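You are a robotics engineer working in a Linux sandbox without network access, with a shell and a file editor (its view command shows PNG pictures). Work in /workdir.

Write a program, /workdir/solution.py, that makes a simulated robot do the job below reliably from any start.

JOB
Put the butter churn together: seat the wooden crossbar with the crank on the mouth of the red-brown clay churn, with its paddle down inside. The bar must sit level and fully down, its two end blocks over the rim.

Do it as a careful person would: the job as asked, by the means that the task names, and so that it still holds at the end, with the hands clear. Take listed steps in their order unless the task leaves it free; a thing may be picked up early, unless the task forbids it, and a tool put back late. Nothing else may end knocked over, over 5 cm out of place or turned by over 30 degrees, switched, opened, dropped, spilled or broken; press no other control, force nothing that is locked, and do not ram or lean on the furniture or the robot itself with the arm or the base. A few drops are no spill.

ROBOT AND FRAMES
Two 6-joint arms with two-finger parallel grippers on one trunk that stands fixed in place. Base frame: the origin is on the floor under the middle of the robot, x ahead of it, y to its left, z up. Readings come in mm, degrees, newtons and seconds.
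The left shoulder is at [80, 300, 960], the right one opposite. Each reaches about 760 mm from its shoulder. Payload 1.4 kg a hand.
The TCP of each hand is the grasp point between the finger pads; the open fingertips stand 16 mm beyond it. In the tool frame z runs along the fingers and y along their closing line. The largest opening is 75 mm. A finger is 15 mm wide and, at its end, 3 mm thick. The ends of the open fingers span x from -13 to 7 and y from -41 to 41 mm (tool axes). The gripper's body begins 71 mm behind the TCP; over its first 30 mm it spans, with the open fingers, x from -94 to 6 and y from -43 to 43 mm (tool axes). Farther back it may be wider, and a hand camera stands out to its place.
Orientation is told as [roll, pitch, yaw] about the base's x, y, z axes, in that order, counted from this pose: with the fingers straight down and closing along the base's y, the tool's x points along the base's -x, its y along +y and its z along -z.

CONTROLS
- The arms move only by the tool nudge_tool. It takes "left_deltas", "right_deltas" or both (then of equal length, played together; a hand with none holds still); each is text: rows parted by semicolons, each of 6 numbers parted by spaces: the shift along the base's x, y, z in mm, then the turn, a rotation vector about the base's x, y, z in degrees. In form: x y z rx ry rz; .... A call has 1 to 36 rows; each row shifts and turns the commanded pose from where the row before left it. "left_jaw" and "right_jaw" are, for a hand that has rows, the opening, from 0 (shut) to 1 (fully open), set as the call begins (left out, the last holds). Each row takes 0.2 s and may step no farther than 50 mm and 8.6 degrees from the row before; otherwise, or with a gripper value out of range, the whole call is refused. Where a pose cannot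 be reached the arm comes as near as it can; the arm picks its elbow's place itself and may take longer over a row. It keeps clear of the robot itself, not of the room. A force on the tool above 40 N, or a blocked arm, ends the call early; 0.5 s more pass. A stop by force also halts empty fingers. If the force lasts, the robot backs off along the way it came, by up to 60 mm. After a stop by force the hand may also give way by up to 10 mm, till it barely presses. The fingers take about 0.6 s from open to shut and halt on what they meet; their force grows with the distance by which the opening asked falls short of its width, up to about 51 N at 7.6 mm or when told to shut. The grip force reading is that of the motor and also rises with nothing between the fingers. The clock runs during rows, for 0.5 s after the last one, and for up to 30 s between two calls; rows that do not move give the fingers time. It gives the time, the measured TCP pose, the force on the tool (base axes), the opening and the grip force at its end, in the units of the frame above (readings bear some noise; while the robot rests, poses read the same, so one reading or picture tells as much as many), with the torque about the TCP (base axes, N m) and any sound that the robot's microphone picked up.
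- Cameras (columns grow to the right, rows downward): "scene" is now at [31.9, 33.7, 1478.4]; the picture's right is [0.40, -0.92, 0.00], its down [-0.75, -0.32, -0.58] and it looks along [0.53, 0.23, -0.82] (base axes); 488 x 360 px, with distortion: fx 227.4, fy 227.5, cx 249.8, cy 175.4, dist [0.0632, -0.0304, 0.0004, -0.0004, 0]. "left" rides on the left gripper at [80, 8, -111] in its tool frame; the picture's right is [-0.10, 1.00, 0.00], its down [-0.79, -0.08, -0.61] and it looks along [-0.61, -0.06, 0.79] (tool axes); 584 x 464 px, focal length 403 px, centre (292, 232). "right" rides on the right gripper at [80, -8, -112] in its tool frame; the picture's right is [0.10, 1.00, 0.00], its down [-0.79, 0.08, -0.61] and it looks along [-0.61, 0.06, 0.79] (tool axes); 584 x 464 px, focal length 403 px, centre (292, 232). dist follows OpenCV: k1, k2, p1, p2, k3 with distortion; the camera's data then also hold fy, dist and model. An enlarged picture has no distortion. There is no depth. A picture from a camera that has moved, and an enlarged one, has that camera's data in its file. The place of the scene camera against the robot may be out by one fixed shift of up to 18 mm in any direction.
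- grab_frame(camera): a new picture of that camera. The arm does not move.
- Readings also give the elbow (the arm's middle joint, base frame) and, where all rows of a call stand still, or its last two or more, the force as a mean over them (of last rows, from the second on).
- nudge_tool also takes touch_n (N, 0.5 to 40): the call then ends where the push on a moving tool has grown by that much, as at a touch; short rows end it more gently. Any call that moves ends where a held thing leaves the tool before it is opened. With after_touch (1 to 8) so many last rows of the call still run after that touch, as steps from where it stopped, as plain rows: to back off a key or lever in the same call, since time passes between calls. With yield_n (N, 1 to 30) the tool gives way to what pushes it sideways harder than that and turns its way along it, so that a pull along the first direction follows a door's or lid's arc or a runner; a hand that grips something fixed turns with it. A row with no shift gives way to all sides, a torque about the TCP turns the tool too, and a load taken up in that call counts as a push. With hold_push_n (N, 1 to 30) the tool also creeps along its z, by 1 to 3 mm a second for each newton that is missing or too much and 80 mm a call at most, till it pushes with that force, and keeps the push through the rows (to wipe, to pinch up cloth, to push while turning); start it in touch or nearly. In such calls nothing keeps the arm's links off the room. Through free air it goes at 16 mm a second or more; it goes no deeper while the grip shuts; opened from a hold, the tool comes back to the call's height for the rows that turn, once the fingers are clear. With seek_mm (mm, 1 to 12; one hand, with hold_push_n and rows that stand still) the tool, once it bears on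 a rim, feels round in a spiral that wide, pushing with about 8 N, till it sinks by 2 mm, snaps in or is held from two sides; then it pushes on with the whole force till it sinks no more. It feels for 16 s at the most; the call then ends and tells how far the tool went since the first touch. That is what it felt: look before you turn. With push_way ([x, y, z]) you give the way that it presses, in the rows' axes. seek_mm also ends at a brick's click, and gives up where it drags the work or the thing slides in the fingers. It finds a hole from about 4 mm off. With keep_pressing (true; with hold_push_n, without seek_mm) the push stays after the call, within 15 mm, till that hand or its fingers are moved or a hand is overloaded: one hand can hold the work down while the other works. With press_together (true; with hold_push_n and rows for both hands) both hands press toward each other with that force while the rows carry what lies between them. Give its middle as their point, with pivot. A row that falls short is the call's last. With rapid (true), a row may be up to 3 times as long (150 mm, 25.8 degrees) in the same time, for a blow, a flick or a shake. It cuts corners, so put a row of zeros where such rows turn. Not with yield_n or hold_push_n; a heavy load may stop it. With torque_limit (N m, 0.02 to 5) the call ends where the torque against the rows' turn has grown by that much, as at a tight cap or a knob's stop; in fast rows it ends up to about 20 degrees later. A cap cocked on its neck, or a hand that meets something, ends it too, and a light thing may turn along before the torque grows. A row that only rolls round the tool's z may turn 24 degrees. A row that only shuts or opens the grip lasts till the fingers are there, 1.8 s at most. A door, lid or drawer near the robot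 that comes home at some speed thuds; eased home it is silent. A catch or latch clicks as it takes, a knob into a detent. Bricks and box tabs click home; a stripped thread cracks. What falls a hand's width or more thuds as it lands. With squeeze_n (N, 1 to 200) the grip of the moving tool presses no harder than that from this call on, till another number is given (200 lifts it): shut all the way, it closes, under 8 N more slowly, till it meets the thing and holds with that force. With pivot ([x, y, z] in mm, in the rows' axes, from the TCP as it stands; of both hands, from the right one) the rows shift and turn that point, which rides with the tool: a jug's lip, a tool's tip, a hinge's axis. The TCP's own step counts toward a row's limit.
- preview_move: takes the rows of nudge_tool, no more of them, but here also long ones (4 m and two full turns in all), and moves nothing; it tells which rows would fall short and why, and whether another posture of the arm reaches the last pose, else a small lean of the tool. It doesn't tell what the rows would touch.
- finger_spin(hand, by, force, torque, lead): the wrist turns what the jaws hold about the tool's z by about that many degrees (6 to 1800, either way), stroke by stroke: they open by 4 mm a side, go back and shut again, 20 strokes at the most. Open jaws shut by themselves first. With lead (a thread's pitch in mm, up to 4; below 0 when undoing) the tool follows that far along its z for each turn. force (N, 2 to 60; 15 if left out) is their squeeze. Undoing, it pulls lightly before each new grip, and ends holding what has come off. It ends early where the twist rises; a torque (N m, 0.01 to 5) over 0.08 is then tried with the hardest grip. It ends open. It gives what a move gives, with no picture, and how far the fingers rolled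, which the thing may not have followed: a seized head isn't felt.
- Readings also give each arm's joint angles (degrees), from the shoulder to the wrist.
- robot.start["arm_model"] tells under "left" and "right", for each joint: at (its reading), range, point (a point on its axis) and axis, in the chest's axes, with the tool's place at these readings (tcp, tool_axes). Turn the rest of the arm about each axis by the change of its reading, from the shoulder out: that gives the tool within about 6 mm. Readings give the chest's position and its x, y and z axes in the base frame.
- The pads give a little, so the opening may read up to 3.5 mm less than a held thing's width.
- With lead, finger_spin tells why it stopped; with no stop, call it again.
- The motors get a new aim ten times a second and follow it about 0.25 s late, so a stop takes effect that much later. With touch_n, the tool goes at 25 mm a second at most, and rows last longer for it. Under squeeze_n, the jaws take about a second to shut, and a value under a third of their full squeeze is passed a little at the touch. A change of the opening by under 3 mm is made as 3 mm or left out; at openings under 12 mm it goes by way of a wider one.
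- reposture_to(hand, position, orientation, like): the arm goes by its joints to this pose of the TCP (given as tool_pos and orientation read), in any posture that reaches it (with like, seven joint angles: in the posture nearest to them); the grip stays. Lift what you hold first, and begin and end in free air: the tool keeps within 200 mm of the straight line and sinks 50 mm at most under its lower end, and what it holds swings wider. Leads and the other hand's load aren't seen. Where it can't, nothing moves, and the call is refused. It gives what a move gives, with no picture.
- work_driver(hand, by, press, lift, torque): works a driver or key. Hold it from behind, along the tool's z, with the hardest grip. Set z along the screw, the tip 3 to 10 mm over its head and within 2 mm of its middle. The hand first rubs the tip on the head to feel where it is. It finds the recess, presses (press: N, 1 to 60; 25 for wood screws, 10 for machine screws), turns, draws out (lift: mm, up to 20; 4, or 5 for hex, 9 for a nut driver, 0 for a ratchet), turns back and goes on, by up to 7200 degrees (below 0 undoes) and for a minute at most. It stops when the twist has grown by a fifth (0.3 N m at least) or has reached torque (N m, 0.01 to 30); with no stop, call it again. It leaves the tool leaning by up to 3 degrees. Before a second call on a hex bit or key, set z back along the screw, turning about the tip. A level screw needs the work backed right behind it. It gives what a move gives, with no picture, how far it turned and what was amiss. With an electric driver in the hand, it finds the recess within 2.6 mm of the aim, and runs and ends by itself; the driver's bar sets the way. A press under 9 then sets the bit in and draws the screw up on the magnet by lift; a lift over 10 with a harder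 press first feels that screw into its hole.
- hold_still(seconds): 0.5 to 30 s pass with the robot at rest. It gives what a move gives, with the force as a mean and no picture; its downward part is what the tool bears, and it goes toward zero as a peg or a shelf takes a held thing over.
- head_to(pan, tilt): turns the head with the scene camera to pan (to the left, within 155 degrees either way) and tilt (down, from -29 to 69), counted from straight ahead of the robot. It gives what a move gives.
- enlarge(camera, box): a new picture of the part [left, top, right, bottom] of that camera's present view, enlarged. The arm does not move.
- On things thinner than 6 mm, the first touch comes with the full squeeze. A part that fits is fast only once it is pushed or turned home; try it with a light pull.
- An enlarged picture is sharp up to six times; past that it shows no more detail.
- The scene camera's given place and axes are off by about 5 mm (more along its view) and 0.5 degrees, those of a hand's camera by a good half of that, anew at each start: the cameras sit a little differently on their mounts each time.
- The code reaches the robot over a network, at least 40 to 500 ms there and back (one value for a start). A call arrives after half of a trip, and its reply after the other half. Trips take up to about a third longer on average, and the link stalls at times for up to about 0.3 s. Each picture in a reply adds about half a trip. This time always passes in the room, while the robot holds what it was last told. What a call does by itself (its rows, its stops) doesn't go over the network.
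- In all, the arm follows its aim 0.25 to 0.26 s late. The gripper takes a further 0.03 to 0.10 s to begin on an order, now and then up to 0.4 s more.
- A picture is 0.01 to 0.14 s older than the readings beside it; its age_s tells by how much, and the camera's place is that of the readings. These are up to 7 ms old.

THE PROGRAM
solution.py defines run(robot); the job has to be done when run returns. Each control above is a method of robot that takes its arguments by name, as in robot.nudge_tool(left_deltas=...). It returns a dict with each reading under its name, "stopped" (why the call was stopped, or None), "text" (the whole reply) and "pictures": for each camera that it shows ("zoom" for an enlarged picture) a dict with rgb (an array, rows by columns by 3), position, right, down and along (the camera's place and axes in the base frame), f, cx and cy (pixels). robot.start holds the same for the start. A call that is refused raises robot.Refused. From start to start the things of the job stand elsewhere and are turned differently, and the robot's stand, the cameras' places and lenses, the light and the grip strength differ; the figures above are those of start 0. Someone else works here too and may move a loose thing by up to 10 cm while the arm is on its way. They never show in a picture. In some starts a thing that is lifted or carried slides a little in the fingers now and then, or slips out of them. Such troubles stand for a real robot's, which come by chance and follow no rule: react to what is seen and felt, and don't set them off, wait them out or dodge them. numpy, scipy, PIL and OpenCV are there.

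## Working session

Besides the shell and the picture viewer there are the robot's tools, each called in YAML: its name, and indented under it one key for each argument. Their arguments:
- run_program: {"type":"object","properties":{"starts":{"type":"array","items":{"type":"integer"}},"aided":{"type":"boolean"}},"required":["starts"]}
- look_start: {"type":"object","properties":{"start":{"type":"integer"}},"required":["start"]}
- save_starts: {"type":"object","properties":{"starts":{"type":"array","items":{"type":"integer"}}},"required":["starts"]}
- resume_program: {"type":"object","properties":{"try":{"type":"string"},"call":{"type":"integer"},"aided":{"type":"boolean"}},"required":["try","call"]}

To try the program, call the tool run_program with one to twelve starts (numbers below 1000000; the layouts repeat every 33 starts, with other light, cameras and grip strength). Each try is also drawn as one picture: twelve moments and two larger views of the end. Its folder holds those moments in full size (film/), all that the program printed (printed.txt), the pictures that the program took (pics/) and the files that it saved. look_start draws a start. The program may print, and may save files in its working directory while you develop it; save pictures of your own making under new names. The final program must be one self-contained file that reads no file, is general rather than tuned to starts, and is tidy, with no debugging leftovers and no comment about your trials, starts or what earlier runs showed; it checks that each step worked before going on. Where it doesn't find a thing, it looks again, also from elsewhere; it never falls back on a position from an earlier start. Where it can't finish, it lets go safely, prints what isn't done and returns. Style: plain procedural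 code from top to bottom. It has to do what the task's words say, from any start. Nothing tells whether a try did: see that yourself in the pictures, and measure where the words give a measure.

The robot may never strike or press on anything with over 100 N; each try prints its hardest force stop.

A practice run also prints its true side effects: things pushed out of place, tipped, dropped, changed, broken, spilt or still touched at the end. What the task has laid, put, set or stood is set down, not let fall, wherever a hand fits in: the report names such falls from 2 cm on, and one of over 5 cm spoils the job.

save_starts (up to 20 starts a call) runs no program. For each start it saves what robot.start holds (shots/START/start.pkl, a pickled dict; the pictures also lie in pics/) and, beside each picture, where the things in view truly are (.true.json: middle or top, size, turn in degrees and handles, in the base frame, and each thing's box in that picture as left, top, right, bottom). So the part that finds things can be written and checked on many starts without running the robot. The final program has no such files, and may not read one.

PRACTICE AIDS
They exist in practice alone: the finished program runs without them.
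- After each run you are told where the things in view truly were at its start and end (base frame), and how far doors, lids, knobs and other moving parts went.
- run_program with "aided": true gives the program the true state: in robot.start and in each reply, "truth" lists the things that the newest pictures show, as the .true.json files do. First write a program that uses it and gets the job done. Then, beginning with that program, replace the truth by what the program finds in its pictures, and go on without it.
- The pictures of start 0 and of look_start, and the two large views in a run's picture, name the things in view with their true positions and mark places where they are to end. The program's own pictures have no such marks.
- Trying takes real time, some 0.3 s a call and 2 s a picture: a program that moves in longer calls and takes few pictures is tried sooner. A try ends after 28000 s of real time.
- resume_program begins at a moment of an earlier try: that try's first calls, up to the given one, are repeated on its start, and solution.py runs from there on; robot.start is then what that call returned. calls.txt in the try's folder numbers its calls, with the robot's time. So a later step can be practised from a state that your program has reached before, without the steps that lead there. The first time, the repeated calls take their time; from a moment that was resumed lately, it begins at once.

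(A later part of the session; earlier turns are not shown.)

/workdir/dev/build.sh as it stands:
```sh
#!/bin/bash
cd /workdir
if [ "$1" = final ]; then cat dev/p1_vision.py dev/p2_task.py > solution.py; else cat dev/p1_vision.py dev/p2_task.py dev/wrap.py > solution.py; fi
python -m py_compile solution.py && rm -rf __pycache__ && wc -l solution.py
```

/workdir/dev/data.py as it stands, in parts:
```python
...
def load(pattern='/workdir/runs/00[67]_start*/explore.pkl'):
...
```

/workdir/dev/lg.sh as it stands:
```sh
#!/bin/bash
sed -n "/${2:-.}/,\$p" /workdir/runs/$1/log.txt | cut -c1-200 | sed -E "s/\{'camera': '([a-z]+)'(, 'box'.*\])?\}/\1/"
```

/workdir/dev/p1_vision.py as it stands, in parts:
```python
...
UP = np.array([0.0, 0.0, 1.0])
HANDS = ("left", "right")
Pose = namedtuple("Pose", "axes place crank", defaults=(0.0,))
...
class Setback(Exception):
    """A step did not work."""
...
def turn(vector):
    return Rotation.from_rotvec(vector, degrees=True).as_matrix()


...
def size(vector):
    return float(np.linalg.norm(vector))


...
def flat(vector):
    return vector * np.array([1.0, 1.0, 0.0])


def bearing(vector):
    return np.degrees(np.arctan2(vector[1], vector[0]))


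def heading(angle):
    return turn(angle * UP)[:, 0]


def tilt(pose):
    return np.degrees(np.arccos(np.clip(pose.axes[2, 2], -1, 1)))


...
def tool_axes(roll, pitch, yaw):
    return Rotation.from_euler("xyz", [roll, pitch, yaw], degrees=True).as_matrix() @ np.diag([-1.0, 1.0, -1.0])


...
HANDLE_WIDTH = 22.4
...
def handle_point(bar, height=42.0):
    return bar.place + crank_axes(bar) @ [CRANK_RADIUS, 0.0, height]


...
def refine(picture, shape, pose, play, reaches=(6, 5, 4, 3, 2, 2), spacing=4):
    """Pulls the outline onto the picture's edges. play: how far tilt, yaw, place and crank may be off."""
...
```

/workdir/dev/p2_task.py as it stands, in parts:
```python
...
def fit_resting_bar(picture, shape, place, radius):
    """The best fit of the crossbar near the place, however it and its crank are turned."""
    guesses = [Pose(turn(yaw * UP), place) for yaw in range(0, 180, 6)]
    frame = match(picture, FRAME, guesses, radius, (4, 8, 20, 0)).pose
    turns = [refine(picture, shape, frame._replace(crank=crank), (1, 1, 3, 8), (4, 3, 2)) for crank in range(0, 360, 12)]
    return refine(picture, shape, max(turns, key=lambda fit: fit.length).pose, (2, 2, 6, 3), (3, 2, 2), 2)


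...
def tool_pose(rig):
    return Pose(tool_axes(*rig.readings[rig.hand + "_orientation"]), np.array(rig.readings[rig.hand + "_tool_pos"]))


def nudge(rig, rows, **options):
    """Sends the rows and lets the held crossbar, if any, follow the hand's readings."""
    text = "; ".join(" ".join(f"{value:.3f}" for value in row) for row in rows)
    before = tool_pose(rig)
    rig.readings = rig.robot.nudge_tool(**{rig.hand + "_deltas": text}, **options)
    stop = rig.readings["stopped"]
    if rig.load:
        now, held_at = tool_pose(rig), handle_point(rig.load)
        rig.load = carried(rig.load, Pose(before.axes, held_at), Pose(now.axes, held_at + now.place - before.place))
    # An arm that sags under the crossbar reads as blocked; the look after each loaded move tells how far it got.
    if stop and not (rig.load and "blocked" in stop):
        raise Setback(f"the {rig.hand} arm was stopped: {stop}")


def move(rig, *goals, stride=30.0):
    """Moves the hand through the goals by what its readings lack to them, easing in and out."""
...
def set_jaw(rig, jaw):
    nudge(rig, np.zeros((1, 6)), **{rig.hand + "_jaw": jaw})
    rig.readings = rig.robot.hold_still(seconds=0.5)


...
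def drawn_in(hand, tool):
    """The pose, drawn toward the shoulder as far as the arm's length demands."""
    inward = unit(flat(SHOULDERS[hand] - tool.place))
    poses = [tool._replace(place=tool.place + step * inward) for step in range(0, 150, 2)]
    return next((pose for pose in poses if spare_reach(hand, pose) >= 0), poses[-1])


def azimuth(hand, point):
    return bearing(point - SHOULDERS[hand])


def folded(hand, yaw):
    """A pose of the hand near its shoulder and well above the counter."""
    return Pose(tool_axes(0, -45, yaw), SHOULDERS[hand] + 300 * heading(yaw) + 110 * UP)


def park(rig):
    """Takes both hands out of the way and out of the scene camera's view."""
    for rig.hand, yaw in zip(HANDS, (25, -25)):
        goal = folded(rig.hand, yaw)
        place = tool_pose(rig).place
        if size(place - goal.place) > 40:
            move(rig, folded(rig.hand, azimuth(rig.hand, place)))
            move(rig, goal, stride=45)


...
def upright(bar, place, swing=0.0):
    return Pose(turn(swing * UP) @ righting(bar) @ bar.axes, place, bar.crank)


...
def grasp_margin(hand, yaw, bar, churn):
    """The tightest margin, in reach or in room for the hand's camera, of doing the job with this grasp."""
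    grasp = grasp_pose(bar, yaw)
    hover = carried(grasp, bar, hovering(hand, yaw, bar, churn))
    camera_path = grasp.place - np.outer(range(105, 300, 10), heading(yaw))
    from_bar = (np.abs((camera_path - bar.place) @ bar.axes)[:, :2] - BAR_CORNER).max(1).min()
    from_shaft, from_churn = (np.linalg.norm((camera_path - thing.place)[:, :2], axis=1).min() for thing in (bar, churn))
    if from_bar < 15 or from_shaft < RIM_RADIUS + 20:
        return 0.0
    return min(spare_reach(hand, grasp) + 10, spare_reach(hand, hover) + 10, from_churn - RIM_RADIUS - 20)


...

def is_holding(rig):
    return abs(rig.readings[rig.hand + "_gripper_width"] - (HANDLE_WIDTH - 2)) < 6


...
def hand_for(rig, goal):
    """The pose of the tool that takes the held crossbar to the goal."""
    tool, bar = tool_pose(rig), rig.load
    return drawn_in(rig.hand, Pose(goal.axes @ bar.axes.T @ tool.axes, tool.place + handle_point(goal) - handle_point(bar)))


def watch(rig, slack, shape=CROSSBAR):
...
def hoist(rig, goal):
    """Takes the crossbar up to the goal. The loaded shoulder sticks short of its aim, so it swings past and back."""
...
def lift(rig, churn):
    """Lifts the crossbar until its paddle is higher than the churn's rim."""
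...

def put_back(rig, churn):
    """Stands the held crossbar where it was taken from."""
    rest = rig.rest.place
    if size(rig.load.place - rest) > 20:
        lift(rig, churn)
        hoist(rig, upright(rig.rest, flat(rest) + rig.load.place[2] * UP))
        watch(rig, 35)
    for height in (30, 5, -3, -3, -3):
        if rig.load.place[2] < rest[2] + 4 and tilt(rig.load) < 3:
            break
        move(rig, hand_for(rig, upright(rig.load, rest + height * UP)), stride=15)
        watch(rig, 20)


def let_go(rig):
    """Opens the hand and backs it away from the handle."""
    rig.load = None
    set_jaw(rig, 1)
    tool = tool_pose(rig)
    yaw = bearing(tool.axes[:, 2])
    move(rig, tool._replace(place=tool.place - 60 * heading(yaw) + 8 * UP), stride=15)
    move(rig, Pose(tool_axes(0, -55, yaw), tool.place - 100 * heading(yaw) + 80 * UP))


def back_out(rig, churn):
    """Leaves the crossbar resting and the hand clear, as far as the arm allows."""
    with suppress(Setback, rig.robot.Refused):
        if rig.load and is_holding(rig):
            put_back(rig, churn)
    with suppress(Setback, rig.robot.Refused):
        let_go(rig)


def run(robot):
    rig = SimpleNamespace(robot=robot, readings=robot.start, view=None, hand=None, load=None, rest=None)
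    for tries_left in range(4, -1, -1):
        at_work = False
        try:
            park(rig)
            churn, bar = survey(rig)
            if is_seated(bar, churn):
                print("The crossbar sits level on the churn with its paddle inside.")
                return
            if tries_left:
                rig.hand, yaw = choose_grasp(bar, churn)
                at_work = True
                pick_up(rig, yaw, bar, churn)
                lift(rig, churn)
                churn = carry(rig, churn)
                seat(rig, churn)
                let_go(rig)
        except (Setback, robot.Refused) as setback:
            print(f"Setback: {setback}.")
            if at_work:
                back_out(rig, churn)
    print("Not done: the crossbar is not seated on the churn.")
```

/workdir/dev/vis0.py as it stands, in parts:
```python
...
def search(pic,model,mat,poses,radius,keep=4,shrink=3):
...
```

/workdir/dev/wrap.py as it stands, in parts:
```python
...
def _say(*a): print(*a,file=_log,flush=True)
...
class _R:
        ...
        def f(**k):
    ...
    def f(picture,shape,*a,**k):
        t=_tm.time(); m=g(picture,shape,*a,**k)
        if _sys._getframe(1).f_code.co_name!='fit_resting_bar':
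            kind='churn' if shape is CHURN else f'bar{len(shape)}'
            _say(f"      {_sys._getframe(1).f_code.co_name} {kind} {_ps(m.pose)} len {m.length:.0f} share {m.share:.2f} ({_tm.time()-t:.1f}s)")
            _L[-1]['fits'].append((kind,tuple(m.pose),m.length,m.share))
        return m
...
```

```bash
cd /workdir && cat > dev/margins.py <<'E'
import sys,re,glob
for d in sorted(sum([glob.glob(f'/workdir/runs/{a}_start*') for a in sys.argv[1:]],[]),key=lambda s:int(s.split('start')[-1])):
    t=open(d+'/log.txt').read()
    g=lambda name:[(float(a),int(b),float(c)) for a,b,c in re.findall(name+r' .*tilt ([\d.]+) .*len (\d+) share ([\d.]+)',t)]
    hand=re.search(r'(left|right) d=.*jaw=0',t).group(1)
    w=[float(x) for x in re.findall(r' w=([\d.]+)',t) if float(x)<40]
    watch=g('watch'); sight=g('sight_bar'); fb=g('find_bar'); ch=g('fit_churn')
    seg=t[t.index('>> lift'):]
    chl=[int(b) for b in re.findall(r'fit_churn .*len (\d+)',seg)]
    print(d.split('_')[-1],hand[0],'sight',len(sight),min(s[1] for s in sight),min(s[2] for s in sight),'| watch',len(watch),min(s[1] for s in watch),'tilt',max(s[0] for s in watch),'| churn',min(chl),'| w',w[0],w[-1],'| find',[f[1] for f in fb],fb[-1][0],'| stops',t.count('stop=stopped'),'setbacks',t.count('!!'))
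E
python dev/margins.py 015 017
```

```text
start29 r sight 7 860 0.66 | watch 6 481 tilt 2.4 | churn 410 | w 22.0 22.3 | find [150, 983, 781] 0.1 | stops 0 setbacks 0
start30 r sight 4 813 0.68 | watch 6 504 tilt 1.7 | churn 408 | w 21.8 21.0 | find [141, 961, 715] 0.9 | stops 0 setbacks 0
start31 r sight 5 772 0.62 | watch 6 473 tilt 1.1 | churn 378 | w 21.8 22.1 | find [133, 926, 664] 0.9 | stops 0 setbacks 0
start32 r sight 5 783 0.61 | watch 6 425 tilt 0.8 | churn 348 | w 22.5 22.5 | find [162, 933, 723] 0.6 | stops 0 setbacks 0
start33 r sight 5 761 0.59 | watch 6 392 tilt 2.2 | churn 322 | w 22.0 20.5 | find [161, 962, 702] 0.6 | stops 0 setbacks 0
start34 r sight 6 851 0.64 | watch 6 486 tilt 1.4 | churn 384 | w 21.8 21.8 | find [97, 939, 701] 0.7 | stops 0 setbacks 0
start35 r sight 5 740 0.61 | watch 6 459 tilt 3.7 | churn 386 | w 21.5 20.4 | find [121, 962, 678] 0.2 | stops 0 setbacks 0
start36 l sight 4 738 0.55 | watch 6 511 tilt 6.6 | churn 373 | w 22.3 22.3 | find [165, 950, 724] 0.4 | stops 0 setbacks 0
start37 l sight 4 867 0.68 | watch 6 511 tilt 1.8 | churn 392 | w 21.6 21.6 | find [123, 1040, 738] 0.2 | stops 0 setbacks 0
start38 r sight 9 650 0.51 | watch 8 436 tilt 2.7 | churn 127 | w 22.0 22.3 | find [167, 899, 173, 916, 632] 0.7 | stops 4 setbacks 2
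start39 r sight 4 910 0.62 | watch 6 326 tilt 5.2 | churn 383 | w 20.8 19.5 | find [107, 946, 686] 0.6 | stops 0 setbacks 0
start40 r sight 5 795 0.64 | watch 7 420 tilt 1.9 | churn 356 | w 21.8 19.8 | find [117, 942, 657] 0.4 | stops 0 setbacks 0
start41 r sight 6 846 0.68 | watch 6 373 tilt 1.4 | churn 326 | w 20.4 20.4 | find [161, 952, 676] 0.2 | stops 0 setbacks 0
start42 r sight 6 775 0.53 | watch 6 461 tilt 1.9 | churn 373 | w 21.6 21.6 | find [137, 961, 793] 0.3 | stops 0 setbacks 0
start43 r sight 5 694 0.44 | watch 6 379 tilt 1.6 | churn 326 | w 21.0 20.6 | find [178, 945, 700] 0.4 | stops 0 setbacks 0
start44 r sight 7 855 0.69 | watch 6 455 tilt 2.1 | churn 416 | w 21.3 21.5 | find [114, 972, 732] 0.6 | stops 0 setbacks 0
start45 r sight 4 773 0.61 | watch 6 536 tilt 3.8 | churn 404 | w 22.4 22.0 | find [141, 948, 709] 0.2 | stops 0 setbacks 0
start46 r sight 6 752 0.64 | watch 6 463 tilt 1.5 | churn 426 | w 21.4 20.5 | find [117, 948, 656] 0.3 | stops 0 setbacks 0
start47 l sight 5 669 0.56 | watch 6 461 tilt 0.5 | churn 383 | w 22.4 22.4 | find [143, 922, 673] 0.4 | stops 0 setbacks 0
start48 r sight 5 794 0.72 | watch 6 479 tilt 2.7 | churn 418 | w 21.5 21.5 | find [150, 950, 689] 0.5 | stops 0 setbacks 0
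start49 l sight 4 809 0.64 | watch 6 555 tilt 2.1 | churn 390 | w 22.3 22.3 | find [143, 1018, 742] 0.5 | stops 0 setbacks 0
start50 r sight 7 837 0.67 | watch 6 417 tilt 2.2 | churn 378 | w 21.4 21.0 | find [160, 963, 666] 0.7 | stops 0 setbacks 0
start51 r sight 6 912 0.66 | watch 7 192 tilt 6.4 | churn 379 | w 21.6 21.6 | find [125, 927, 705] 0.6 | stops 0 setbacks 0
start52 r sight 5 812 0.64 | watch 6 451 tilt 1.6 | churn 371 | w 21.6 21.0 | find [121, 965, 684] 0.3 | stops 0 setbacks 0
```

```bash
cd /workdir && dev/lg.sh 017_start51 '>> lift' | sed '/>> let_go/,$d' | cut -c1-170 | head -20; dev/lg.sh 015_start39 '>> lift' | sed '/>> seat/,$d' | cut -c1-170; cat dev/show.py
```

```text
>> lift []
#27 t=39.5 right d=[  0.3  -0.1 190.3   0.1   0.4   0. ] jaw=None -> [569.5, 104.0, 1161.8] [7.6, -83.3, 11.7] w=21.6 F=[-6.1, -5.7, -6.9] stop=None
#28 t=41.7 right d=[-0.4 -0.6 32.1  3.5 -3.8 -0.4] jaw=None -> [569.1, 103.8, 1201.8] [67.2, -86.5, -47.9] w=21.6 F=[-3.7, -3.6, -3.5] stop=None
#29 pic12 enlarge scene
      watch bar13 [ 624.7  109.7 1140.5] yaw -1 tilt 0.5 cr 179 len 228 share 0.20 (0.7s)
#30 pic13 enlarge scene
      watch bar13 [ 624.8  109.7 1140.4] yaw -1 tilt 0.5 cr 179 len 192 share 0.20 (1.0s)
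>> carry []
#31 t=47.5 right d=[ -48.8 -223.4   -7.9   -0.8    0.2   13.6] jaw=None -> [520.4, -120.3, 1190.8] [68.5, -83.3, -36.1] w=21.6 F=[-2.5, -0.9, -2.2] stop=None
#32 pic14 enlarge scene
      watch bar13 [ 577.1  -97.5 1126.6] yaw 11 tilt 6.4 cr 179 len 841 share 0.66 (0.6s)
#33 pic15 enlarge scene
      fit_churn churn [ 578.1 -100.9  956.5] yaw -0 tilt 0.3 cr 0 len 533 share 0.92 (0.3s)
>> seat []
>> lower [array([ 0.,  0., 60.])]
#34 t=52.3 right d=[  -1.7    0.2 -113.4   -5.    -4.1    0. ] jaw=None -> [516.7, -120.7, 1075.4] [1.9, -87.7, 30.8] w=21.6 F=[2.9, -0.6, 0.8] stop=None
#35 pic16 enlarge scene
      watch bar10 [ 577.5 -102.4 1012.1] yaw 12 tilt 1.1 cr 179 len 576 share 0.53 (1.4s)
      fit_churn churn [ 578.4 -101.2  956. ] yaw -0 tilt 0.3 cr 0 len 379 share 0.59 (0.5s)
>> lower [array([ 0. ,  0. , 33.5])]
>> lift []
#22 t=43.3 right d=[ -0.4  -0.2 188.7   0.3  -0.5   0. ] jaw=None -> [579.0, 105.6, 1153.9] [-5.3, -82.2, 24.2] w=19.8 F=[-7.22, -7.28, -6.5] stop=None
#23 t=46.1 right d=[ 0.4  0.1 30.2  3.4 -3.7 -0.3] jaw=None -> [580.3, 105.4, 1189.4] [25.4, -86.8, -6.7] w=19.8 F=[0.74, 0.5, 0.2] stop=None
#24 pic10 enlarge scene
      watch bar13 [ 605.   104.7 1128.2] yaw -1 tilt 3.1 cr 179 len 326 share 0.27 (0.8s)
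>> carry []
#25 t=51.9 right d=[ -36.9 -231.8   -6.6   -0.    -3.2   13.4] jaw=None -> [542.4, -124.0, 1178.7] [80.8, -86.5, -48.7] w=19.5 F=[-0.74, 0.0, -1.33] stop=None
#26 pic11 enlarge scene
      watch bar13 [ 570.6 -113.2 1114.1] yaw 14 tilt 5.2 cr 179 len 828 share 0.65 (0.8s)
#27 pic12 enlarge scene
      fit_churn churn [ 568.8 -112.9  950.4] yaw -0 tilt 0.6 cr 0 len 532 share 0.91 (0.2s)
import sys,pickle; sys.path.insert(0,'/workdir/dev')
from p1_vision import *
from PIL import Image
SH={'churn':CHURN,'bar13':CROSSBAR,'bar10':FRAME+CRANK,'bar7':FRAME}
def draw(e,scale=1.3):
    pic=with_colours(e['pic']); im=cv2.resize(pic['rgb'],None,fx=scale,fy=scale,interpolation=cv2.INTER_CUBIC)
    for kind,pose,n,sh in e['fits']:
        uv=outline(pic,SH.get(kind,FRAME+CRANK),Pose(*pose),4)[1]
        for u,v in (uv+.5)*scale-.5: cv2.circle(im,(int(round(u)),int(round(v))),1,(0,255,0) if kind=='churn' else (0,255,255),-1)
    if e['k'].get('camera')!='scene': im=np.ascontiguousarray(im[::-1,::-1])
    im=cv2.resize(im,(int(488*scale),int(360*scale)))
    cv2.putText(im,f"#{e['n']} "+' '.join(f"{n:.0f}/{sh:.2f}" for _,_,n,sh in e['fits']),(5,20),0,.6,(255,255,0),2)
    return im
if __name__=='__main__':
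    ims=[]
    for a in sys.argv[1:]:
        if ':' in a:
            d,ix=a.split(':'); L=pickle.load(open(f'/workdir/runs/{d}/log.pkl','rb'))
            ims+=[draw(L[int(i)]) for i in ix.split(',')]
    c=3 if len(ims)>4 else 2
    while len(ims)%c: ims.append(ims[0]*0)
    Image.fromarray(np.vstack([np.hstack(ims[i:i+c]) for i in range(0,len(ims),c)])).save('/workdir/pics/a.png')
```

```bash
cd /workdir && python dev/show.py 017_start51:12,14 015_start39:10,11
```

```text
(no output)
```

View /workdir/pics/a.png

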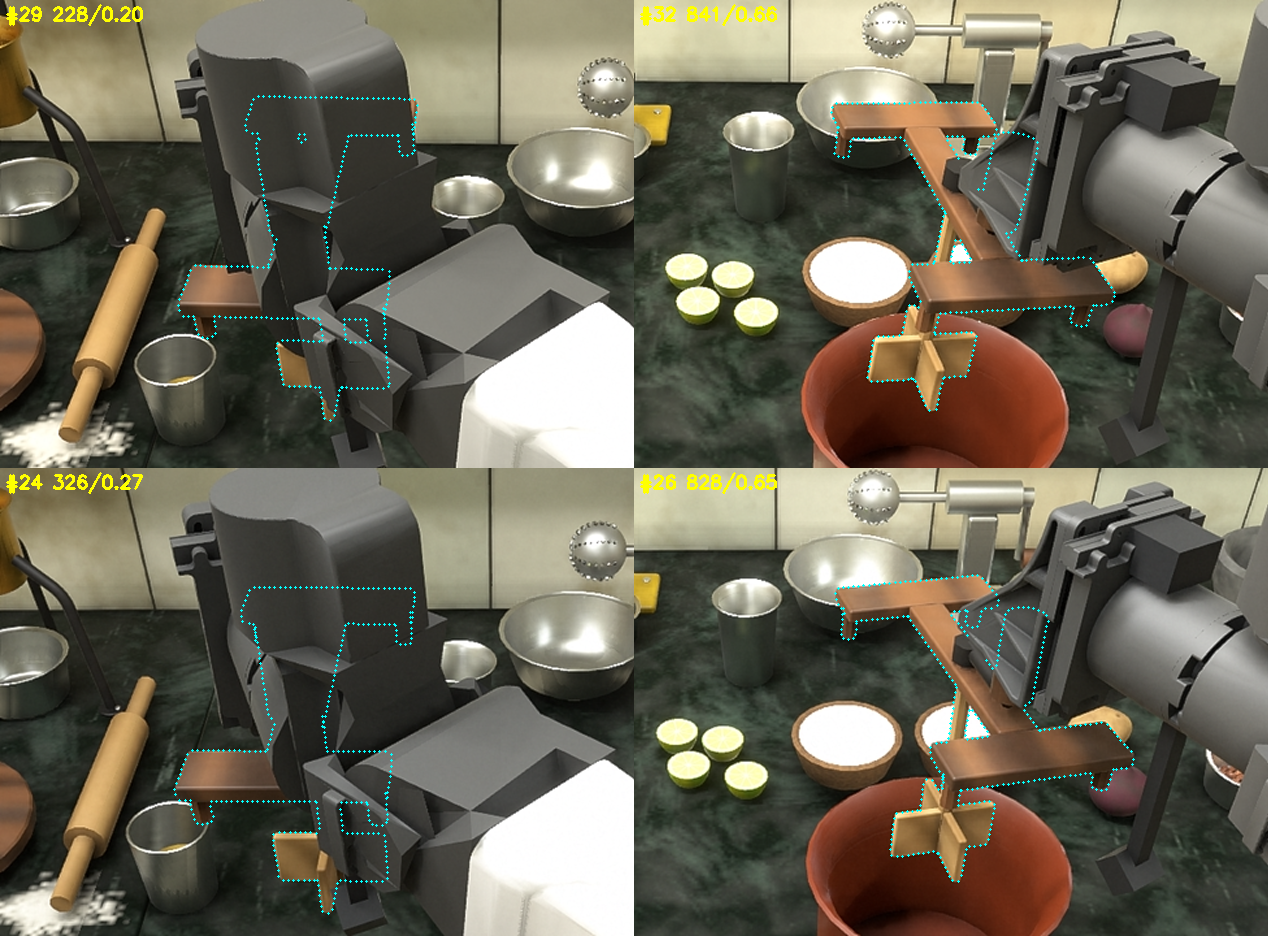

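```bash
cd /workdir && cat > dev/inject.py <<'E'


# ===== practice fault injection
_rng=np.random.default_rng(int(np.abs(np.array(0)).sum()))
_lower0=lower; _seated0=is_seated; _F={'n':0,'s':0}
def lower(rig,churn,offset):
    c=_lower0(rig,churn,offset); _F['n']+=1
    if _F['n']==2:
        rng=np.random.default_rng(int(rig.view['rgb'].sum())%100000)
        d=np.array([rng.uniform(-50,20),rng.uniform(20,90),0]); a=rng.uniform(-40,40)
        rig.rest=Pose(turn(a*UP)@rig.rest.axes,rig.rest.place+d,rig.rest.crank)
        _say('INJECT rest moved',d,a); print('inject',d.round(),round(a))
        raise Setback('injected')
    return c
def is_seated(bar,churn,slack=1.0):
    r=_seated0(bar,churn,slack)
    if r and slack==1.0:
        _F['s']+=1
        if _F['s']==1: print('inject: not seated'); return False
    return r
E
cat dev/p1_vision.py dev/p2_task.py dev/wrap.py dev/inject.py > solution.py; python -m py_compile solution.py; rm -rf __pycache__
```

```text
(no output)
```

run_program:
  starts: [5,14,16,18]
  aided: true

```text
start 5: the program ran to its end; ended at 228 s after 130 calls; force stops 0; side effects: none; picture: runs/018_start5/film.png
truly, at the start (base frame, mm): churn crossbar middle [680.0, 100.0, 933.0], turned -180.0 degrees; butter churn middle [679.0, -133.0, 876.0], turned -36.0 degrees; churn crank middle [659.0, 100.0, 905.0], turned to 0.0 degrees (shut 0.0, open 360.0)
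truly, at the end (base frame, mm): churn crossbar middle [679.0, -134.0, 947.0], turned 170.0 degrees
truly, parts that move: churn crank turns from 0 (shut) to 360 (open) degrees: 0 at the start, -0.6 to 2.9 on the way, 2.9 at the end
inject [ 8. 30.  0.] -9
Setback: injected.
inject: not seated
The crossbar sits level on the churn with its paddle inside.

start 14: the program ran to its end; ended at 230 s after 134 calls; force stops 0; side effects: none; picture: runs/018_start14/film.png
truly, at the start (base frame, mm): churn crossbar middle [630.0, 100.0, 933.0], turned -180.0 degrees; butter churn middle [570.0, -73.0, 876.0], turned -6.0 degrees; churn crank middle [609.0, 100.0, 905.0], turned to 0.0 degrees (shut 0.0, open 360.0); batter cup middle [799.0, 270.0, 838.0], turned 170.0 degrees; beetroot middle [800.0, -330.0, 826.0], turned -24.0 degrees; linen top drawer middle [671.0, -450.0, 606.0], slid to 0.0 (shut 0.0, open 360.0)
truly, at the end (base frame, mm): churn crossbar middle [573.0, -74.0, 947.0], turned 131.0 degrees
truly, parts that move: churn crank turns from 0 (shut) to 360 (open) degrees: 0 at the start, -5.2 to 0 on the way, -4 at the end; linen top drawer slides from 0 (shut) to 360 (open) mm: 0 at the start, 0 to 0 on the way, 0 at the end
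inject [-2. 24.  0.] -5
Setback: injected.
inject: not seated
The crossbar sits level on the churn with its paddle inside.

start 16: the program ran to its end; ended at 195 s after 136 calls; force stops 0; side effects: none; picture: runs/018_start16/film.png
truly, at the start (base frame, mm): churn crossbar middle [680.0, 200.0, 933.0], turned -180.0 degrees; churn crank middle [659.0, 200.0, 905.0], turned to 0.0 degrees (shut 0.0, open 360.0); butter churn middle [631.0, -81.0, 876.0], turned -151.0 degrees; linen top drawer middle [721.0, -350.0, 606.0], slid to 0.0 (shut 0.0, open 360.0)
truly, at the end (base frame, mm): churn crossbar middle [635.0, -79.0, 947.0], turned -174.0 degrees
truly, parts that move: churn crank turns from 0 (shut) to 360 (open) degrees: 0 at the start, -3.2 to 0.5 on the way, -0.7 at the end; linen top drawer slides from 0 (shut) to 360 (open) mm: 0 at the start, 0 to 0 on the way, 0 at the end
inject [ 8. 89.  0.] 39
Setback: injected.
inject: not seated
The crossbar sits level on the churn with its paddle inside.

start 18: the program ran to its end; ended at 224 s after 137 calls; force stops 0; side effects: none; picture: runs/018_start18/film.png
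truly, at the start (base frame, mm): churn crossbar middle [630.0, 100.0, 933.0], turned -180.0 degrees; butter churn middle [583.0, -109.0, 876.0], turned -29.0 degrees; churn crank middle [609.0, 100.0, 905.0], turned to 0.0 degrees (shut 0.0, open 360.0); beetroot middle [800.0, -330.0, 826.0], turned -24.0 degrees; batter cup middle [799.0, 270.0, 838.0], turned 170.0 degrees; linen top drawer middle [671.0, -450.0, 606.0], slid to 0.0 (shut 0.0, open 360.0)
truly, at the end (base frame, mm): churn crossbar middle [580.0, -110.0, 947.0], turned -173.0 degrees; churn crank middle [559.0, -113.0, 918.0], turned to -0.7 degrees (shut 0.0, open 360.0); butter churn middle [581.0, -109.0, 876.0], turned -10.0 degrees
truly, parts that move: churn crank turns from 0 (shut) to 360 (open) degrees: 0 at the start, -4.1 to 0 on the way, -0.7 at the end; linen top drawer slides from 0 (shut) to 360 (open) mm: 0 at the start, 0 to 0 on the way, 0 at the end
inject [-44.  76.   0.] 13
Setback: injected.
inject: not seated
The crossbar sits level on the churn with its paddle inside.
```

```bash
cd /workdir && python - <<'E'
import pickle
L=pickle.load(open('runs/018_start18/log.pkl','rb'))
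last=None
for i,e in enumerate(L):
    c=e['truth'].get('butter churn')
    if c:
        k=(tuple(c['centre']),c['yaw'])
        if k!=last: print(i,e['n'],k); last=k
E
grep -n ">> pick_up" runs/018_start18/log.txt; awk '/>> pick_up/{n++} n==3' runs/018_start18/log.txt | sed '/>> seat/,$d' | cut -c1-170 | sed -E "s/\{'camera': '([a-z]+)'(, 'box'.*\])?\}/\1/"
```

```text
0 6 ((583.0, -109.0, 876.0), -29.0)
51 115 ((581.0, -109.0, 876.0), -10.0)
15:>> pick_up [np.float64(27.7)]
99:>> pick_up [np.float64(44.1)]
171:>> pick_up [np.float64(22.2)]
>> pick_up [np.float64(22.2)]
#100 t=171.7 right d=[  9.9 239.3   3.7   0.1  -0.9  47.2] jaw=None -> [337.3, -190.3, 1069.3] [0.2, -44.7, 21.3] w=74.5 F=[-3.3, -1.9, -5.4] stop=None
#101 t=173.4 right d=[ 64.5  29.9 -59.9   1.9  -4.9   0.8] jaw=None -> [404.1, -159.6, 1017.1] [0.3, -50.7, 22.3] w=74.5 F=[-1.1, -0.4, 0.7] stop=None
#102 pic45 enlarge scene  TRUE bar [ 581. -108.  954.] yaw -180.0 tilt 0 churn [583.0, -109.0]
      check_unmoved bar13 [ 600.4 -104.   939.9] yaw 1 tilt 0.1 cr 181 len 521 share 0.53 (0.1s)
      fit_churn churn [ 596.8 -104.1  944.2] yaw 0 tilt 0.3 cr 0 len 510 share 0.62 (0.2s)
#103 pic46 grab_frame right  TRUE bar [ 581. -108.  954.] yaw -180.0 tilt 0 churn [583.0, -109.0]
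      sight_bar bar13 [582.1 -92.2 977.6] yaw 1 tilt 3.8 cr 180 len 384 share 0.31 (0.4s)
#104 pic47 grab_frame right  TRUE bar [ 581. -108.  954.] yaw -180.0 tilt 0 churn [583.0, -109.0]
      sight_bar bar13 [582.6 -91.8 980.2] yaw 1 tilt 4.7 cr 181 len 443 share 0.36 (0.5s)
#105 t=177.6 right d=[ 35.5  29.9   3.8  11.8 -22.5  -0.8] jaw=None -> [439.5, -129.4, 1021.4] [8.6, -76.0, 14.3] w=74.5 F=[-0.7, -0.4, 2.3] stop=None
#106 pic48 grab_frame right  TRUE bar [ 581. -108.  954.] yaw -180.0 tilt 0 churn [583.0, -109.0]
      sight_bar bar13 [576.3 -95.2 982.3] yaw 2 tilt 4.7 cr 181 len 744 share 0.54 (0.5s)
#107 t=180.0 right d=[ 35.2  13.1  -2.6   4.5 -12.6  -0.8] jaw=None -> [474.3, -115.2, 1018.0] [78.7, -88.2, -56.5] w=74.5 F=[-1.3, 0.2, 2.1] stop=None
#108 pic49 grab_frame right  TRUE bar [ 581. -108.  954.] yaw -180.0 tilt 0 churn [583.0, -109.0]
      sight_bar bar13 [ 572.7 -100.7  981.3] yaw 3 tilt 4.6 cr 180 len 722 share 0.51 (0.5s)
#109 t=182.4 right d=[38.2 11.1  1.1 -1.1 -0.4  0.1] jaw=None -> [509.7, -105.2, 1017.5] [80.7, -88.9, -58.9] w=74.5 F=[-3.3, -0.2, -1.1] stop=None
#110 pic50 grab_frame right  TRUE bar [ 581. -108.  954.] yaw -180.0 tilt 0 churn [583.0, -109.0]
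      sight_bar bar13 [ 573.8 -104.7  978.3] yaw 3 tilt 4.3 cr 181 len 796 share 0.40 (0.6s)
#111 t=184.7 right d=[0. 0. 0. 0. 0. 0.] jaw=0 -> [510.5, -105.5, 1016.2] [53.3, -89.2, -31.3] w=22.4 F=[-2.9, -1.3, 0.7] stop=None
#112 t=185.9 settled -> [510.5, -105.5, 1016.2] [53.3, -89.2, -31.2] w=22.4 F=[-2.5, -0.3, 1.1] stop=None
>> lift []
#113 t=189.8 right d=[ -0.1  -0.3 178.2   0.5  -0.1   0. ] jaw=None -> [509.3, -106.3, 1161.5] [10.0, -84.1, 12.2] w=22.4 F=[-2.0, -0.6, -2.3] stop=None
#114 t=191.8 right d=[ 1.1  0.5 32.9  2.1 -5.2 -0.1] jaw=None -> [512.4, -104.5, 1193.8] [55.6, -89.0, -33.4] w=22.4 F=[-1.9, -1.1, -1.9] stop=None
#115 pic51 enlarge scene  TRUE bar [ 581. -106. 1130.] yaw 177.0 tilt 1 churn [581.0, -109.0]
      watch bar13 [ 596.4 -102.2 1120.8] yaw -2 tilt 0.7 cr 180 len 564 share 0.45 (0.7s)
>> carry []
#116 t=194.5 right d=[  0.9 -12.1  -2.2  -0.4  -0.8   9.8] jaw=None -> [513.7, -115.9, 1197.3] [110.1, -88.1, -78.4] w=22.4 F=[-1.4, -0.6, -0.4] stop=None
#117 pic52 enlarge scene  TRUE bar [ 584. -104. 1134.] yaw -173.0 tilt 3 churn [581.0, -109.0]
      watch bar13 [ 600.  -100.2 1124.2] yaw 7 tilt 2.8 cr 180 len 752 share 0.64 (0.6s)
#118 pic53 enlarge scene  TRUE bar [ 584. -104. 1134.] yaw -173.0 tilt 3 churn [581.0, -109.0]
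      fit_churn churn [ 595.1 -103.4  944.7] yaw 0 tilt 0.3 cr 0 len 510 share 0.88 (0.2s)
```

```bash
cd /workdir && python - <<'E'
p='dev/p2_task.py'
s=open(p).read()
def rep(a,b):
    global s
    assert s.count(a)==1,a
    s=s.replace(a,b)
rep('''    for rig.hand, yaw in zip(HANDS, (25, -25)):
        goal = folded(rig.hand, yaw)
        place = tool_pose(rig).place
        if size(place - goal.place) > 40:
            move(rig, folded(rig.hand, azimuth(rig.hand, place)))
''','''    for hand, yaw in zip(HANDS, (25, -25)):
        rig.hand = hand
        goal = folded(hand, yaw)
        place = tool_pose(rig).place
        if size(place - goal.place) > 40:
            move(rig, folded(hand, azimuth(hand, place)))
''')
old=s[s.index('def put_back('):s.index('def back_out(')]
rep(old,'''def put_back(rig, churn):
    """Stands the held crossbar where it was taken from or, if it does not get there, rests it on the churn."""
    rest = rig.rest.place
    if size(flat(rig.load.place - rest)) > 20:
        with suppress(Setback):
            lift(rig, churn)
            hoist(rig, upright(rig.rest, flat(rest) + rig.load.place[2] * UP))
    watch(rig, 35)
    rest = min(rest, churn.place, key=lambda place: size(flat(place - rig.load.place)))
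    for height in (30, 5, -3, -3, -3):
        if rig.load.place[2] < rest[2] + 4 and tilt(rig.load) < 3:
            break
        move(rig, hand_for(rig, upright(rig.load, rest + height * UP)), stride=15)
        watch(rig, 20)


def let_go(rig):
    """Opens the hand and backs it away from the handle."""
    rig.load = None
    set_jaw(rig, 1)
    if opening(rig) < 60:
        raise Setback("the fingers did not open")
    tool = tool_pose(rig)
    yaw = bearing(tool.axes[:, 2])
    move(rig, tool._replace(place=tool.place - 60 * heading(yaw) + 8 * UP), stride=15)
    move(rig, Pose(tool_axes(0, -55, yaw), tool.place - 100 * heading(yaw) + 80 * UP))


''')
rep('''def is_holding(rig):
    return abs(rig.readings[rig.hand + "_gripper_width"] - (HANDLE_WIDTH - 2)) < 6
''','''def is_holding(rig):
    return abs(opening(rig) - (HANDLE_WIDTH - 2)) < 6
''')
rep('''def nudge(rig, rows, **options):''','''def opening(rig):
    return rig.readings[rig.hand + "_gripper_width"]


def nudge(rig, rows, **options):''')
rep('''    tool, bar = tool_pose(rig), rig.load
    return drawn_in(rig.hand, Pose(goal.axes @ bar.axes.T @ tool.axes, tool.place + handle_point(goal) - handle_point(bar)))
''','''    tool, bar = tool_pose(rig), rig.load
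    shift = handle_point(goal) - handle_point(bar)
    return drawn_in(rig.hand, Pose(goal.axes @ bar.axes.T @ tool.axes, tool.place + shift))
''')
rep('''    turns = [refine(picture, shape, frame._replace(crank=crank), (1, 1, 3, 8), (4, 3, 2)) for crank in range(0, 360, 12)]
''','''    turns = [refine(picture, shape, frame._replace(crank=crank), (1, 1, 3, 8), (4, 3, 2))
             for crank in range(0, 360, 12)]
''')
rep('''    from_shaft, from_churn = (np.linalg.norm((camera_path - thing.place)[:, :2], axis=1).min() for thing in (bar, churn))
''','''    from_shaft = np.linalg.norm(flat(camera_path - bar.place), axis=1).min()
    from_churn = np.linalg.norm(flat(camera_path - churn.place), axis=1).min()
''')
rep('''def run(robot):
    rig =''','''def run(robot):
    """Works until a fresh look shows the crossbar seated.

    The rig holds the latest readings, the scene camera's view, the working hand,
    the crossbar while it is held (load) and the pose it was taken from (rest).
    """
    rig =''')
open(p,'w').write(s)
E
dev/build.sh final; awk 'length>120{print FILENAME": "FNR": "length}' solution.py; python -m pyflakes solution.py 2>&1 | head; python - <<'E'
import ast,re
src=open('/workdir/solution.py').read()
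t=ast.parse(src)
names=[n.name for n in t.body if isinstance(n,(ast.FunctionDef,ast.ClassDef))]+[x.id for n in t.body if isinstance(n,ast.Assign) for x in n.targets]
print([n for n in names if len(re.findall(r'\b'+n+r'\b',src))<2])
E
cat dev/p1_vision.py dev/p2_task.py dev/wrap.py dev/inject.py > solution.py
```

```text
732 solution.py
python3.13: No module named pyflakes
['run']
```

run_program:
  starts: [38,12,3]
  aided: true

```text
start 38: the program ran to its end; ended at 193 s after 128 calls; force stops 0; side effects: none; picture: runs/019_start38/film.png
truly, at the start (base frame, mm): churn crossbar middle [680.0, 100.0, 933.0], turned -180.0 degrees; butter churn middle [679.0, -133.0, 876.0], turned -36.0 degrees; churn crank middle [659.0, 100.0, 905.0], turned to 0.0 degrees (shut 0.0, open 360.0)
truly, at the end (base frame, mm): churn crossbar middle [678.0, -135.0, 947.0], turned 179.0 degrees
truly, parts that move: churn crank turns from 0 (shut) to 360 (open) degrees: 0 at the start, -1.4 to 2.4 on the way, 2.4 at the end
inject [-14.  45.   0.] 4
Setback: injected.
inject: not seated
The crossbar sits level on the churn with its paddle inside.

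start 12: the program ran to its end; ended at 237 s after 149 calls; force stops 0; side effects: none; picture: runs/019_start12/film.png
truly, at the start (base frame, mm): churn crossbar middle [630.0, 100.0, 933.0], turned -180.0 degrees; butter churn middle [611.0, -244.0, 876.0], turned -120.0 degrees; churn crank middle [609.0, 100.0, 905.0], turned to 0.0 degrees (shut 0.0, open 360.0); batter cup middle [799.0, 270.0, 838.0], turned 170.0 degrees; linen top drawer middle [671.0, -450.0, 606.0], slid to 0.0 (shut 0.0, open 360.0)
truly, at the end (base frame, mm): churn crossbar middle [607.0, -252.0, 947.0], turned 151.0 degrees; churn crank middle [588.0, -244.0, 918.0], turned to 4.1 degrees (shut 0.0, open 360.0); butter churn middle [604.0, -252.0, 876.0], turned -127.0 degrees
truly, parts that move: churn crank turns from 0 (shut) to 360 (open) degrees: 0 at the start, -0.3 to 5 on the way, 4.1 at the end; linen top drawer slides from 0 (shut) to 360 (open) mm: 0 at the start, 0 to 0 on the way, 0 at the end
inject [18. 27.  0.] -23
Setback: injected.
inject: not seated
The crossbar sits level on the churn with its paddle inside.

start 3: the program ran to its end; ended at 270 s after 177 calls; force stops 0; side effects: none; picture: runs/019_start3/film.png
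truly, at the start (base frame, mm): churn crossbar middle [680.0, 150.0, 933.0], turned -180.0 degrees; churn crank middle [659.0, 150.0, 905.0], turned to 0.0 degrees (shut 0.0, open 360.0); butter churn middle [635.0, -87.0, 876.0], turned -170.0 degrees; linen top drawer middle [721.0, -400.0, 606.0], slid to 0.0 (shut 0.0, open 360.0)
truly, at the end (base frame, mm): churn crossbar middle [634.0, -87.0, 947.0], turned 114.0 degrees
truly, parts that move: churn crank turns from 0 (shut) to 360 (open) degrees: 0 at the start, 0 to 9.6 on the way, 9.6 at the end; linen top drawer slides from 0 (shut) to 360 (open) mm: 0 at the start, 0 to 0 on the way, 0 at the end
inject [-44.  22.   0.] -15
Setback: injected.
Setback: the crossbar and the churn are not both seen.
inject: not seated
The crossbar sits level on the churn with its paddle inside.
```

```bash
cd /workdir && awk '/>> pick_up/{n++} n==2' runs/019_start3/log.txt | sed -n '/>> lift/,/>> back_out/p' | cut -c1-170 | sed -E "s/\{'camera': '([a-z]+)'(, 'box'.*\])?\}/\1/"; python - <<'E'
import pickle
L=pickle.load(open('/workdir/runs/019_start12/log.pkl','rb'))
last=None
for i,e in enumerate(L):
    c=e['truth'].get('butter churn')
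    if c:
        k=(tuple(c['centre']),c['yaw'])
        if k!=last: print(i,e['n'],k); last=k
E
grep -n -A4 ">> lift" runs/019_start12/log.txt | tail -6 | cut -c1-170
```

```text
>> lift []
#67 t=105.7 right d=[-31.2 -31.  191.8   0.3   0.4   0. ] jaw=None -> [537.0, 168.8, 1161.8] [27.2, -82.0, 16.2] w=21.2 F=[-10.7, -10.2, -7.6] stop=None
#68 t=108.0 right d=[ 3.1  0.6 38.2  3.5 -4.6 -0.1] jaw=None -> [542.2, 172.7, 1199.1] [59.3, -86.2, -15.8] w=21.2 F=[1.9, 1.8, -1.0] stop=None
#69 pic30 enlarge scene  TRUE bar [ 601.  150. 1129.] yaw 164.0 tilt 1 churn [635.0, -87.0]
      watch bar13 [ 603.9  154.9 1133.4] yaw 164 tilt 0.9 cr 0 len 565 share 0.41 (0.5s)
>> carry []
#70 t=113.2 right d=[  37.3 -228.7    1.3    1.1   -0.3  -11. ] jaw=None -> [577.3, -55.8, 1203.9] [81.3, -85.6, -48.8] w=20.2 F=[1.4, -0.6, 0.4] stop=None
#71 pic31 enlarge scene  TRUE bar [ 623.  -86. 1134.] yaw 155.0 tilt 3 churn [635.0, -87.0]
      watch bar13 [ 624.6  -81.6 1141.5] yaw 155 tilt 1.8 cr 0 len 483 share 0.41 (0.5s)
#72 pic32 enlarge scene  TRUE bar [ 623.  -86. 1134.] yaw 155.0 tilt 3 churn [635.0, -87.0]
      fit_churn churn [637.1 -83.8 960.4] yaw 0 tilt 0.4 cr 0 len 486 share 0.84 (0.1s)
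>> seat []
>> lower [array([ 0.,  0., 60.])]
#73 t=118.2 right d=[  11.9   -1.3 -123.2   -1.5   -0.9    0. ] jaw=None -> [587.2, -57.1, 1080.4] [69.0, -86.8, -36.3] w=20.2 F=[-1.2, 0.5, 0.7] stop=None
#74 pic33 enlarge scene  TRUE bar [ 633.  -89. 1012.] yaw 155.0 tilt 1 churn [635.0, -87.0]
      watch bar10 [ 634.6  -87.2 1024.4] yaw 154 tilt 2.8 cr 0 len 319 share 0.30 (0.4s)
      fit_churn churn [637.3 -84.  959.6] yaw 0 tilt 0.4 cr 0 len 268 share 0.43 (0.1s)
>> lower [array([ 0. ,  0. , 33.5])]
#75 t=120.3 right d=[  4.3   2.1 -28.2   1.5   2.3   0. ] jaw=None -> [590.9, -55.0, 1052.8] [66.5, -84.8, -33.7] w=20.2 F=[-1.3, 0.2, -0.5] stop=None
#76 pic34 enlarge scene  TRUE bar [635. -87. 983.] yaw 155.0 tilt 3 churn [635.0, -87.0]
      watch bar10 [635.9 -85.1 996.1] yaw 154 tilt 0.8 cr 0 len 315 share 0.30 (0.4s)
      fit_churn churn [637.  -84.1 960. ] yaw 0 tilt 0.3 cr 0 len 254 share 0.37 (0.1s)
>> lower [array([0., 0., 8.])]
#77 t=122.5 right d=[  1.8   0.6 -27.5   0.6   0.5   0. ] jaw=None -> [592.6, -54.6, 1030.5] [75.0, -84.3, -42.3] w=20.2 F=[-0.4, 0.8, 0.6] stop=None
#78 pic35 enlarge scene  TRUE bar [637. -85. 960.] yaw 155.0 tilt 4 churn [635.0, -87.0]
      watch bar10 [641.6 -83.1 964.8] yaw 155 tilt 3.5 cr 0 len 267 share 0.25 (0.4s)
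#79 pic36 enlarge scene  TRUE bar [637. -85. 960.] yaw 155.0 tilt 4 churn [635.0, -87.0]
      watch bar10 [640.1 -81.  975.1] yaw 156 tilt 3.6 cr 0 len 238 share 0.26 (0.5s)
!! lower the crossbar and the churn are not both seen
!! seat the crossbar and the churn are not both seen
>> back_out []
>> lift []
#80 t=127.6 right d=[  0.5   0.3 161.8  -0.3   0.6   0. ] jaw=None -> [595.2, -54.9, 1184.3] [64.6, -83.3, -32.2] w=20.2 F=[-0.6, -0.7, -1.1] stop=None
#81 pic37 enlarge scene  TRUE bar [ 638.  -87. 1113.] yaw 155.0 tilt 5 churn [635.0, -87.0]
      watch bar13 [ 639.7  -82.1 1120. ] yaw 155 tilt 4.1 cr 0 len 574 share 0.47 (0.5s)
#82 t=132.5 right d=[-34.1 222.7  -4.2  -1.9  -3.9   9.2] jaw=None -> [562.7, 166.1, 1181.6] [62.8, -88.0, -20.7] w=20.2 F=[0.9, 0.3, -0.3] stop=None
#83 pic38 enlarge scene  TRUE bar [ 618.  139. 1110.] yaw 165.0 tilt 1 churn [635.0, -87.0]
      watch bar13 [ 614.   141.9 1120.7] yaw 166 tilt 1.5 cr 0 len 461 share 0.37 (0.5s)
#84 t=137.2 right d=[  26.2   31.5 -145.5    1.1    0.9    0. ] jaw=None -> [587.8, 195.4, 1030.9] [60.0, -87.0, -17.9] w=19.8 F=[-5.0, -5.3, -1.8] stop=None
#85 pic39 enlarge scene  TRUE bar [641. 164. 957.] yaw 165.0 tilt 1 churn [635.0, -87.0]
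      watch bar13 [637.2 164.6 969.7] yaw 166 tilt 1.1 cr 0 len 375 share 0.28 (0.6s)
#86 t=139.2 right d=[  2.    8.9 -20.8   1.   -0.3   0. ] jaw=None -> [590.7, 202.9, 1014.3] [89.8, -87.0, -48.0] w=19.8 F=[-12.4, -12.3, -1.8] stop=None
#87 pic40 enlarge scene  TRUE bar [646. 172. 941.] yaw 165.0 tilt 0 churn [635.0, -87.0]
      watch bar13 [641.9 171.9 953.3] yaw 165 tilt 0.5 cr 0 len 390 share 0.29 (0.6s)
#88 t=141.1 right d=[ -2.    2.3 -11.8  -0.    0.5   0. ] jaw=None -> [590.6, 205.1, 1014.4] [106.9, -86.8, -65.3] w=19.8 F=[-1.1, -1.0, 0.2] stop=None
#89 pic41 enlarge scene  TRUE bar [646. 174. 941.] yaw 165.0 tilt 1 churn [635.0, -87.0]
      watch bar13 [653.1 178.1 942.5] yaw 164 tilt 0.9 cr 0 len 367 share 0.28 (0.6s)
>> let_go []
#90 t=143.1 right d=[0. 0. 0. 0. 0. 0.] jaw=1 -> [591.0, 207.5, 1028.2] [142.8, -84.7, -101.1] w=74.5 F=[1.5, 1.2, 0.0] stop=None
#91 t=144.2 settled -> [591.0, 207.6, 1028.1] [142.7, -84.7, -101.1] w=74.5 F=[1.9, 0.6, 0.7] stop=None
#92 t=146.2 right d=[-44.9 -39.7   8.    0.    0.    0. ] jaw=None -> [548.0, 170.6, 1025.3] [136.8, -85.4, -95.0] w=74.5 F=[4.4, 2.9, -1.8] stop=None
#93 t=148.3 right d=[-31.9 -29.2  82.8 -27.8  26.6   0.7] jaw=None -> [518.4, 143.6, 1121.2] [2.3, -65.2, 39.4] w=74.5 F=[-0.9, -2.1, 0.3] stop=None
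>> park []
#94 t=152.7 right d=[-242.8 -235.   -51.2  -14.4   14.2    2.7] jaw=None -> [277.1, -86.5, 1055.1] [-0.1, -43.2, 44.1] w=74.5 F=[1.7, 3.3, 2.6] stop=None
#95 t=156.5 right d=[  54.8 -340.3   14.9    0.4   -1.9  -69. ] jaw=None -> [328.2, -426.8, 1065.5] [-0.5, -43.8, -24.0] w=74.5 F=[-0.4, -0.6, 0.1] stop=None
>> survey []
#97 pic42 grab_frame scene  TRUE bar [647. 176. 940.] yaw 165.0 tilt 0 churn [635.0, -87.0]
#98 pic43 enlarge scene  TRUE bar [647. 176. 940.] yaw 165.0 tilt 0 churn [635.0, -87.0]
#99 pic44 enlarge scene  TRUE bar [647. 176. 940.] yaw 165.0 tilt 0 churn [635.0, -87.0]
      fit_churn churn [637.3 -84.  959.8] yaw -0 tilt 0.5 cr 0 len 845 share 0.91 (0.2s)
#100 pic45 enlarge scene  TRUE bar [647. 176. 940.] yaw 165.0 tilt 0 churn [635.0, -87.0]
      find_bar bar10 [628.1 -55.9 957.2] yaw 143 tilt 6.4 cr 225 len 128 share 0.11 (0.6s)
#101 pic46 enlarge scene  TRUE bar [647. 176. 940.] yaw 165.0 tilt 0 churn [635.0, -87.0]
      find_bar bar13 [651.6 179.1 944. ] yaw 164 tilt 0.5 cr 3 len 1117 share 0.78 (0.8s)
0 6 ((611.0, -244.0, 876.0), -120.0)
40 89 ((605.0, -251.0, 876.0), -126.0)
56 127 ((604.0, -252.0, 876.0), -127.0)
--
223:>> lift []
224-#125 t=203.8 right d=[  0.6   0.  175.7  -0.    0.8   0. ] jaw=None -> [571.9, -216.7, 1124.1] [-6.0, -75.3, 14.8] w=21.8 F=[-2.9, -0.4, -2.4] stop=None
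225-#126 t=205.8 right d=[ 3.5  2.  30.7  1.  -5.4 -0. ] jaw=None -> [576.3, -215.2, 1151.3] [-7.1, -80.2, 15.8] w=21.4 F=[-4.1, -1.1, -4.6] stop=None
226-#127 pic56 enlarge {'camera': 'scene', 'box': [272, 91, 392, 179]}  TRUE bar [ 605. -250. 1121.] yaw 143.0 tilt 3 churn [604.0, -252.0]
227-      watch bar13 [ 609.3 -259.6 1128.7] yaw 143 tilt 1.9 cr 4 len 601 share 0.49 (0.6s)
```

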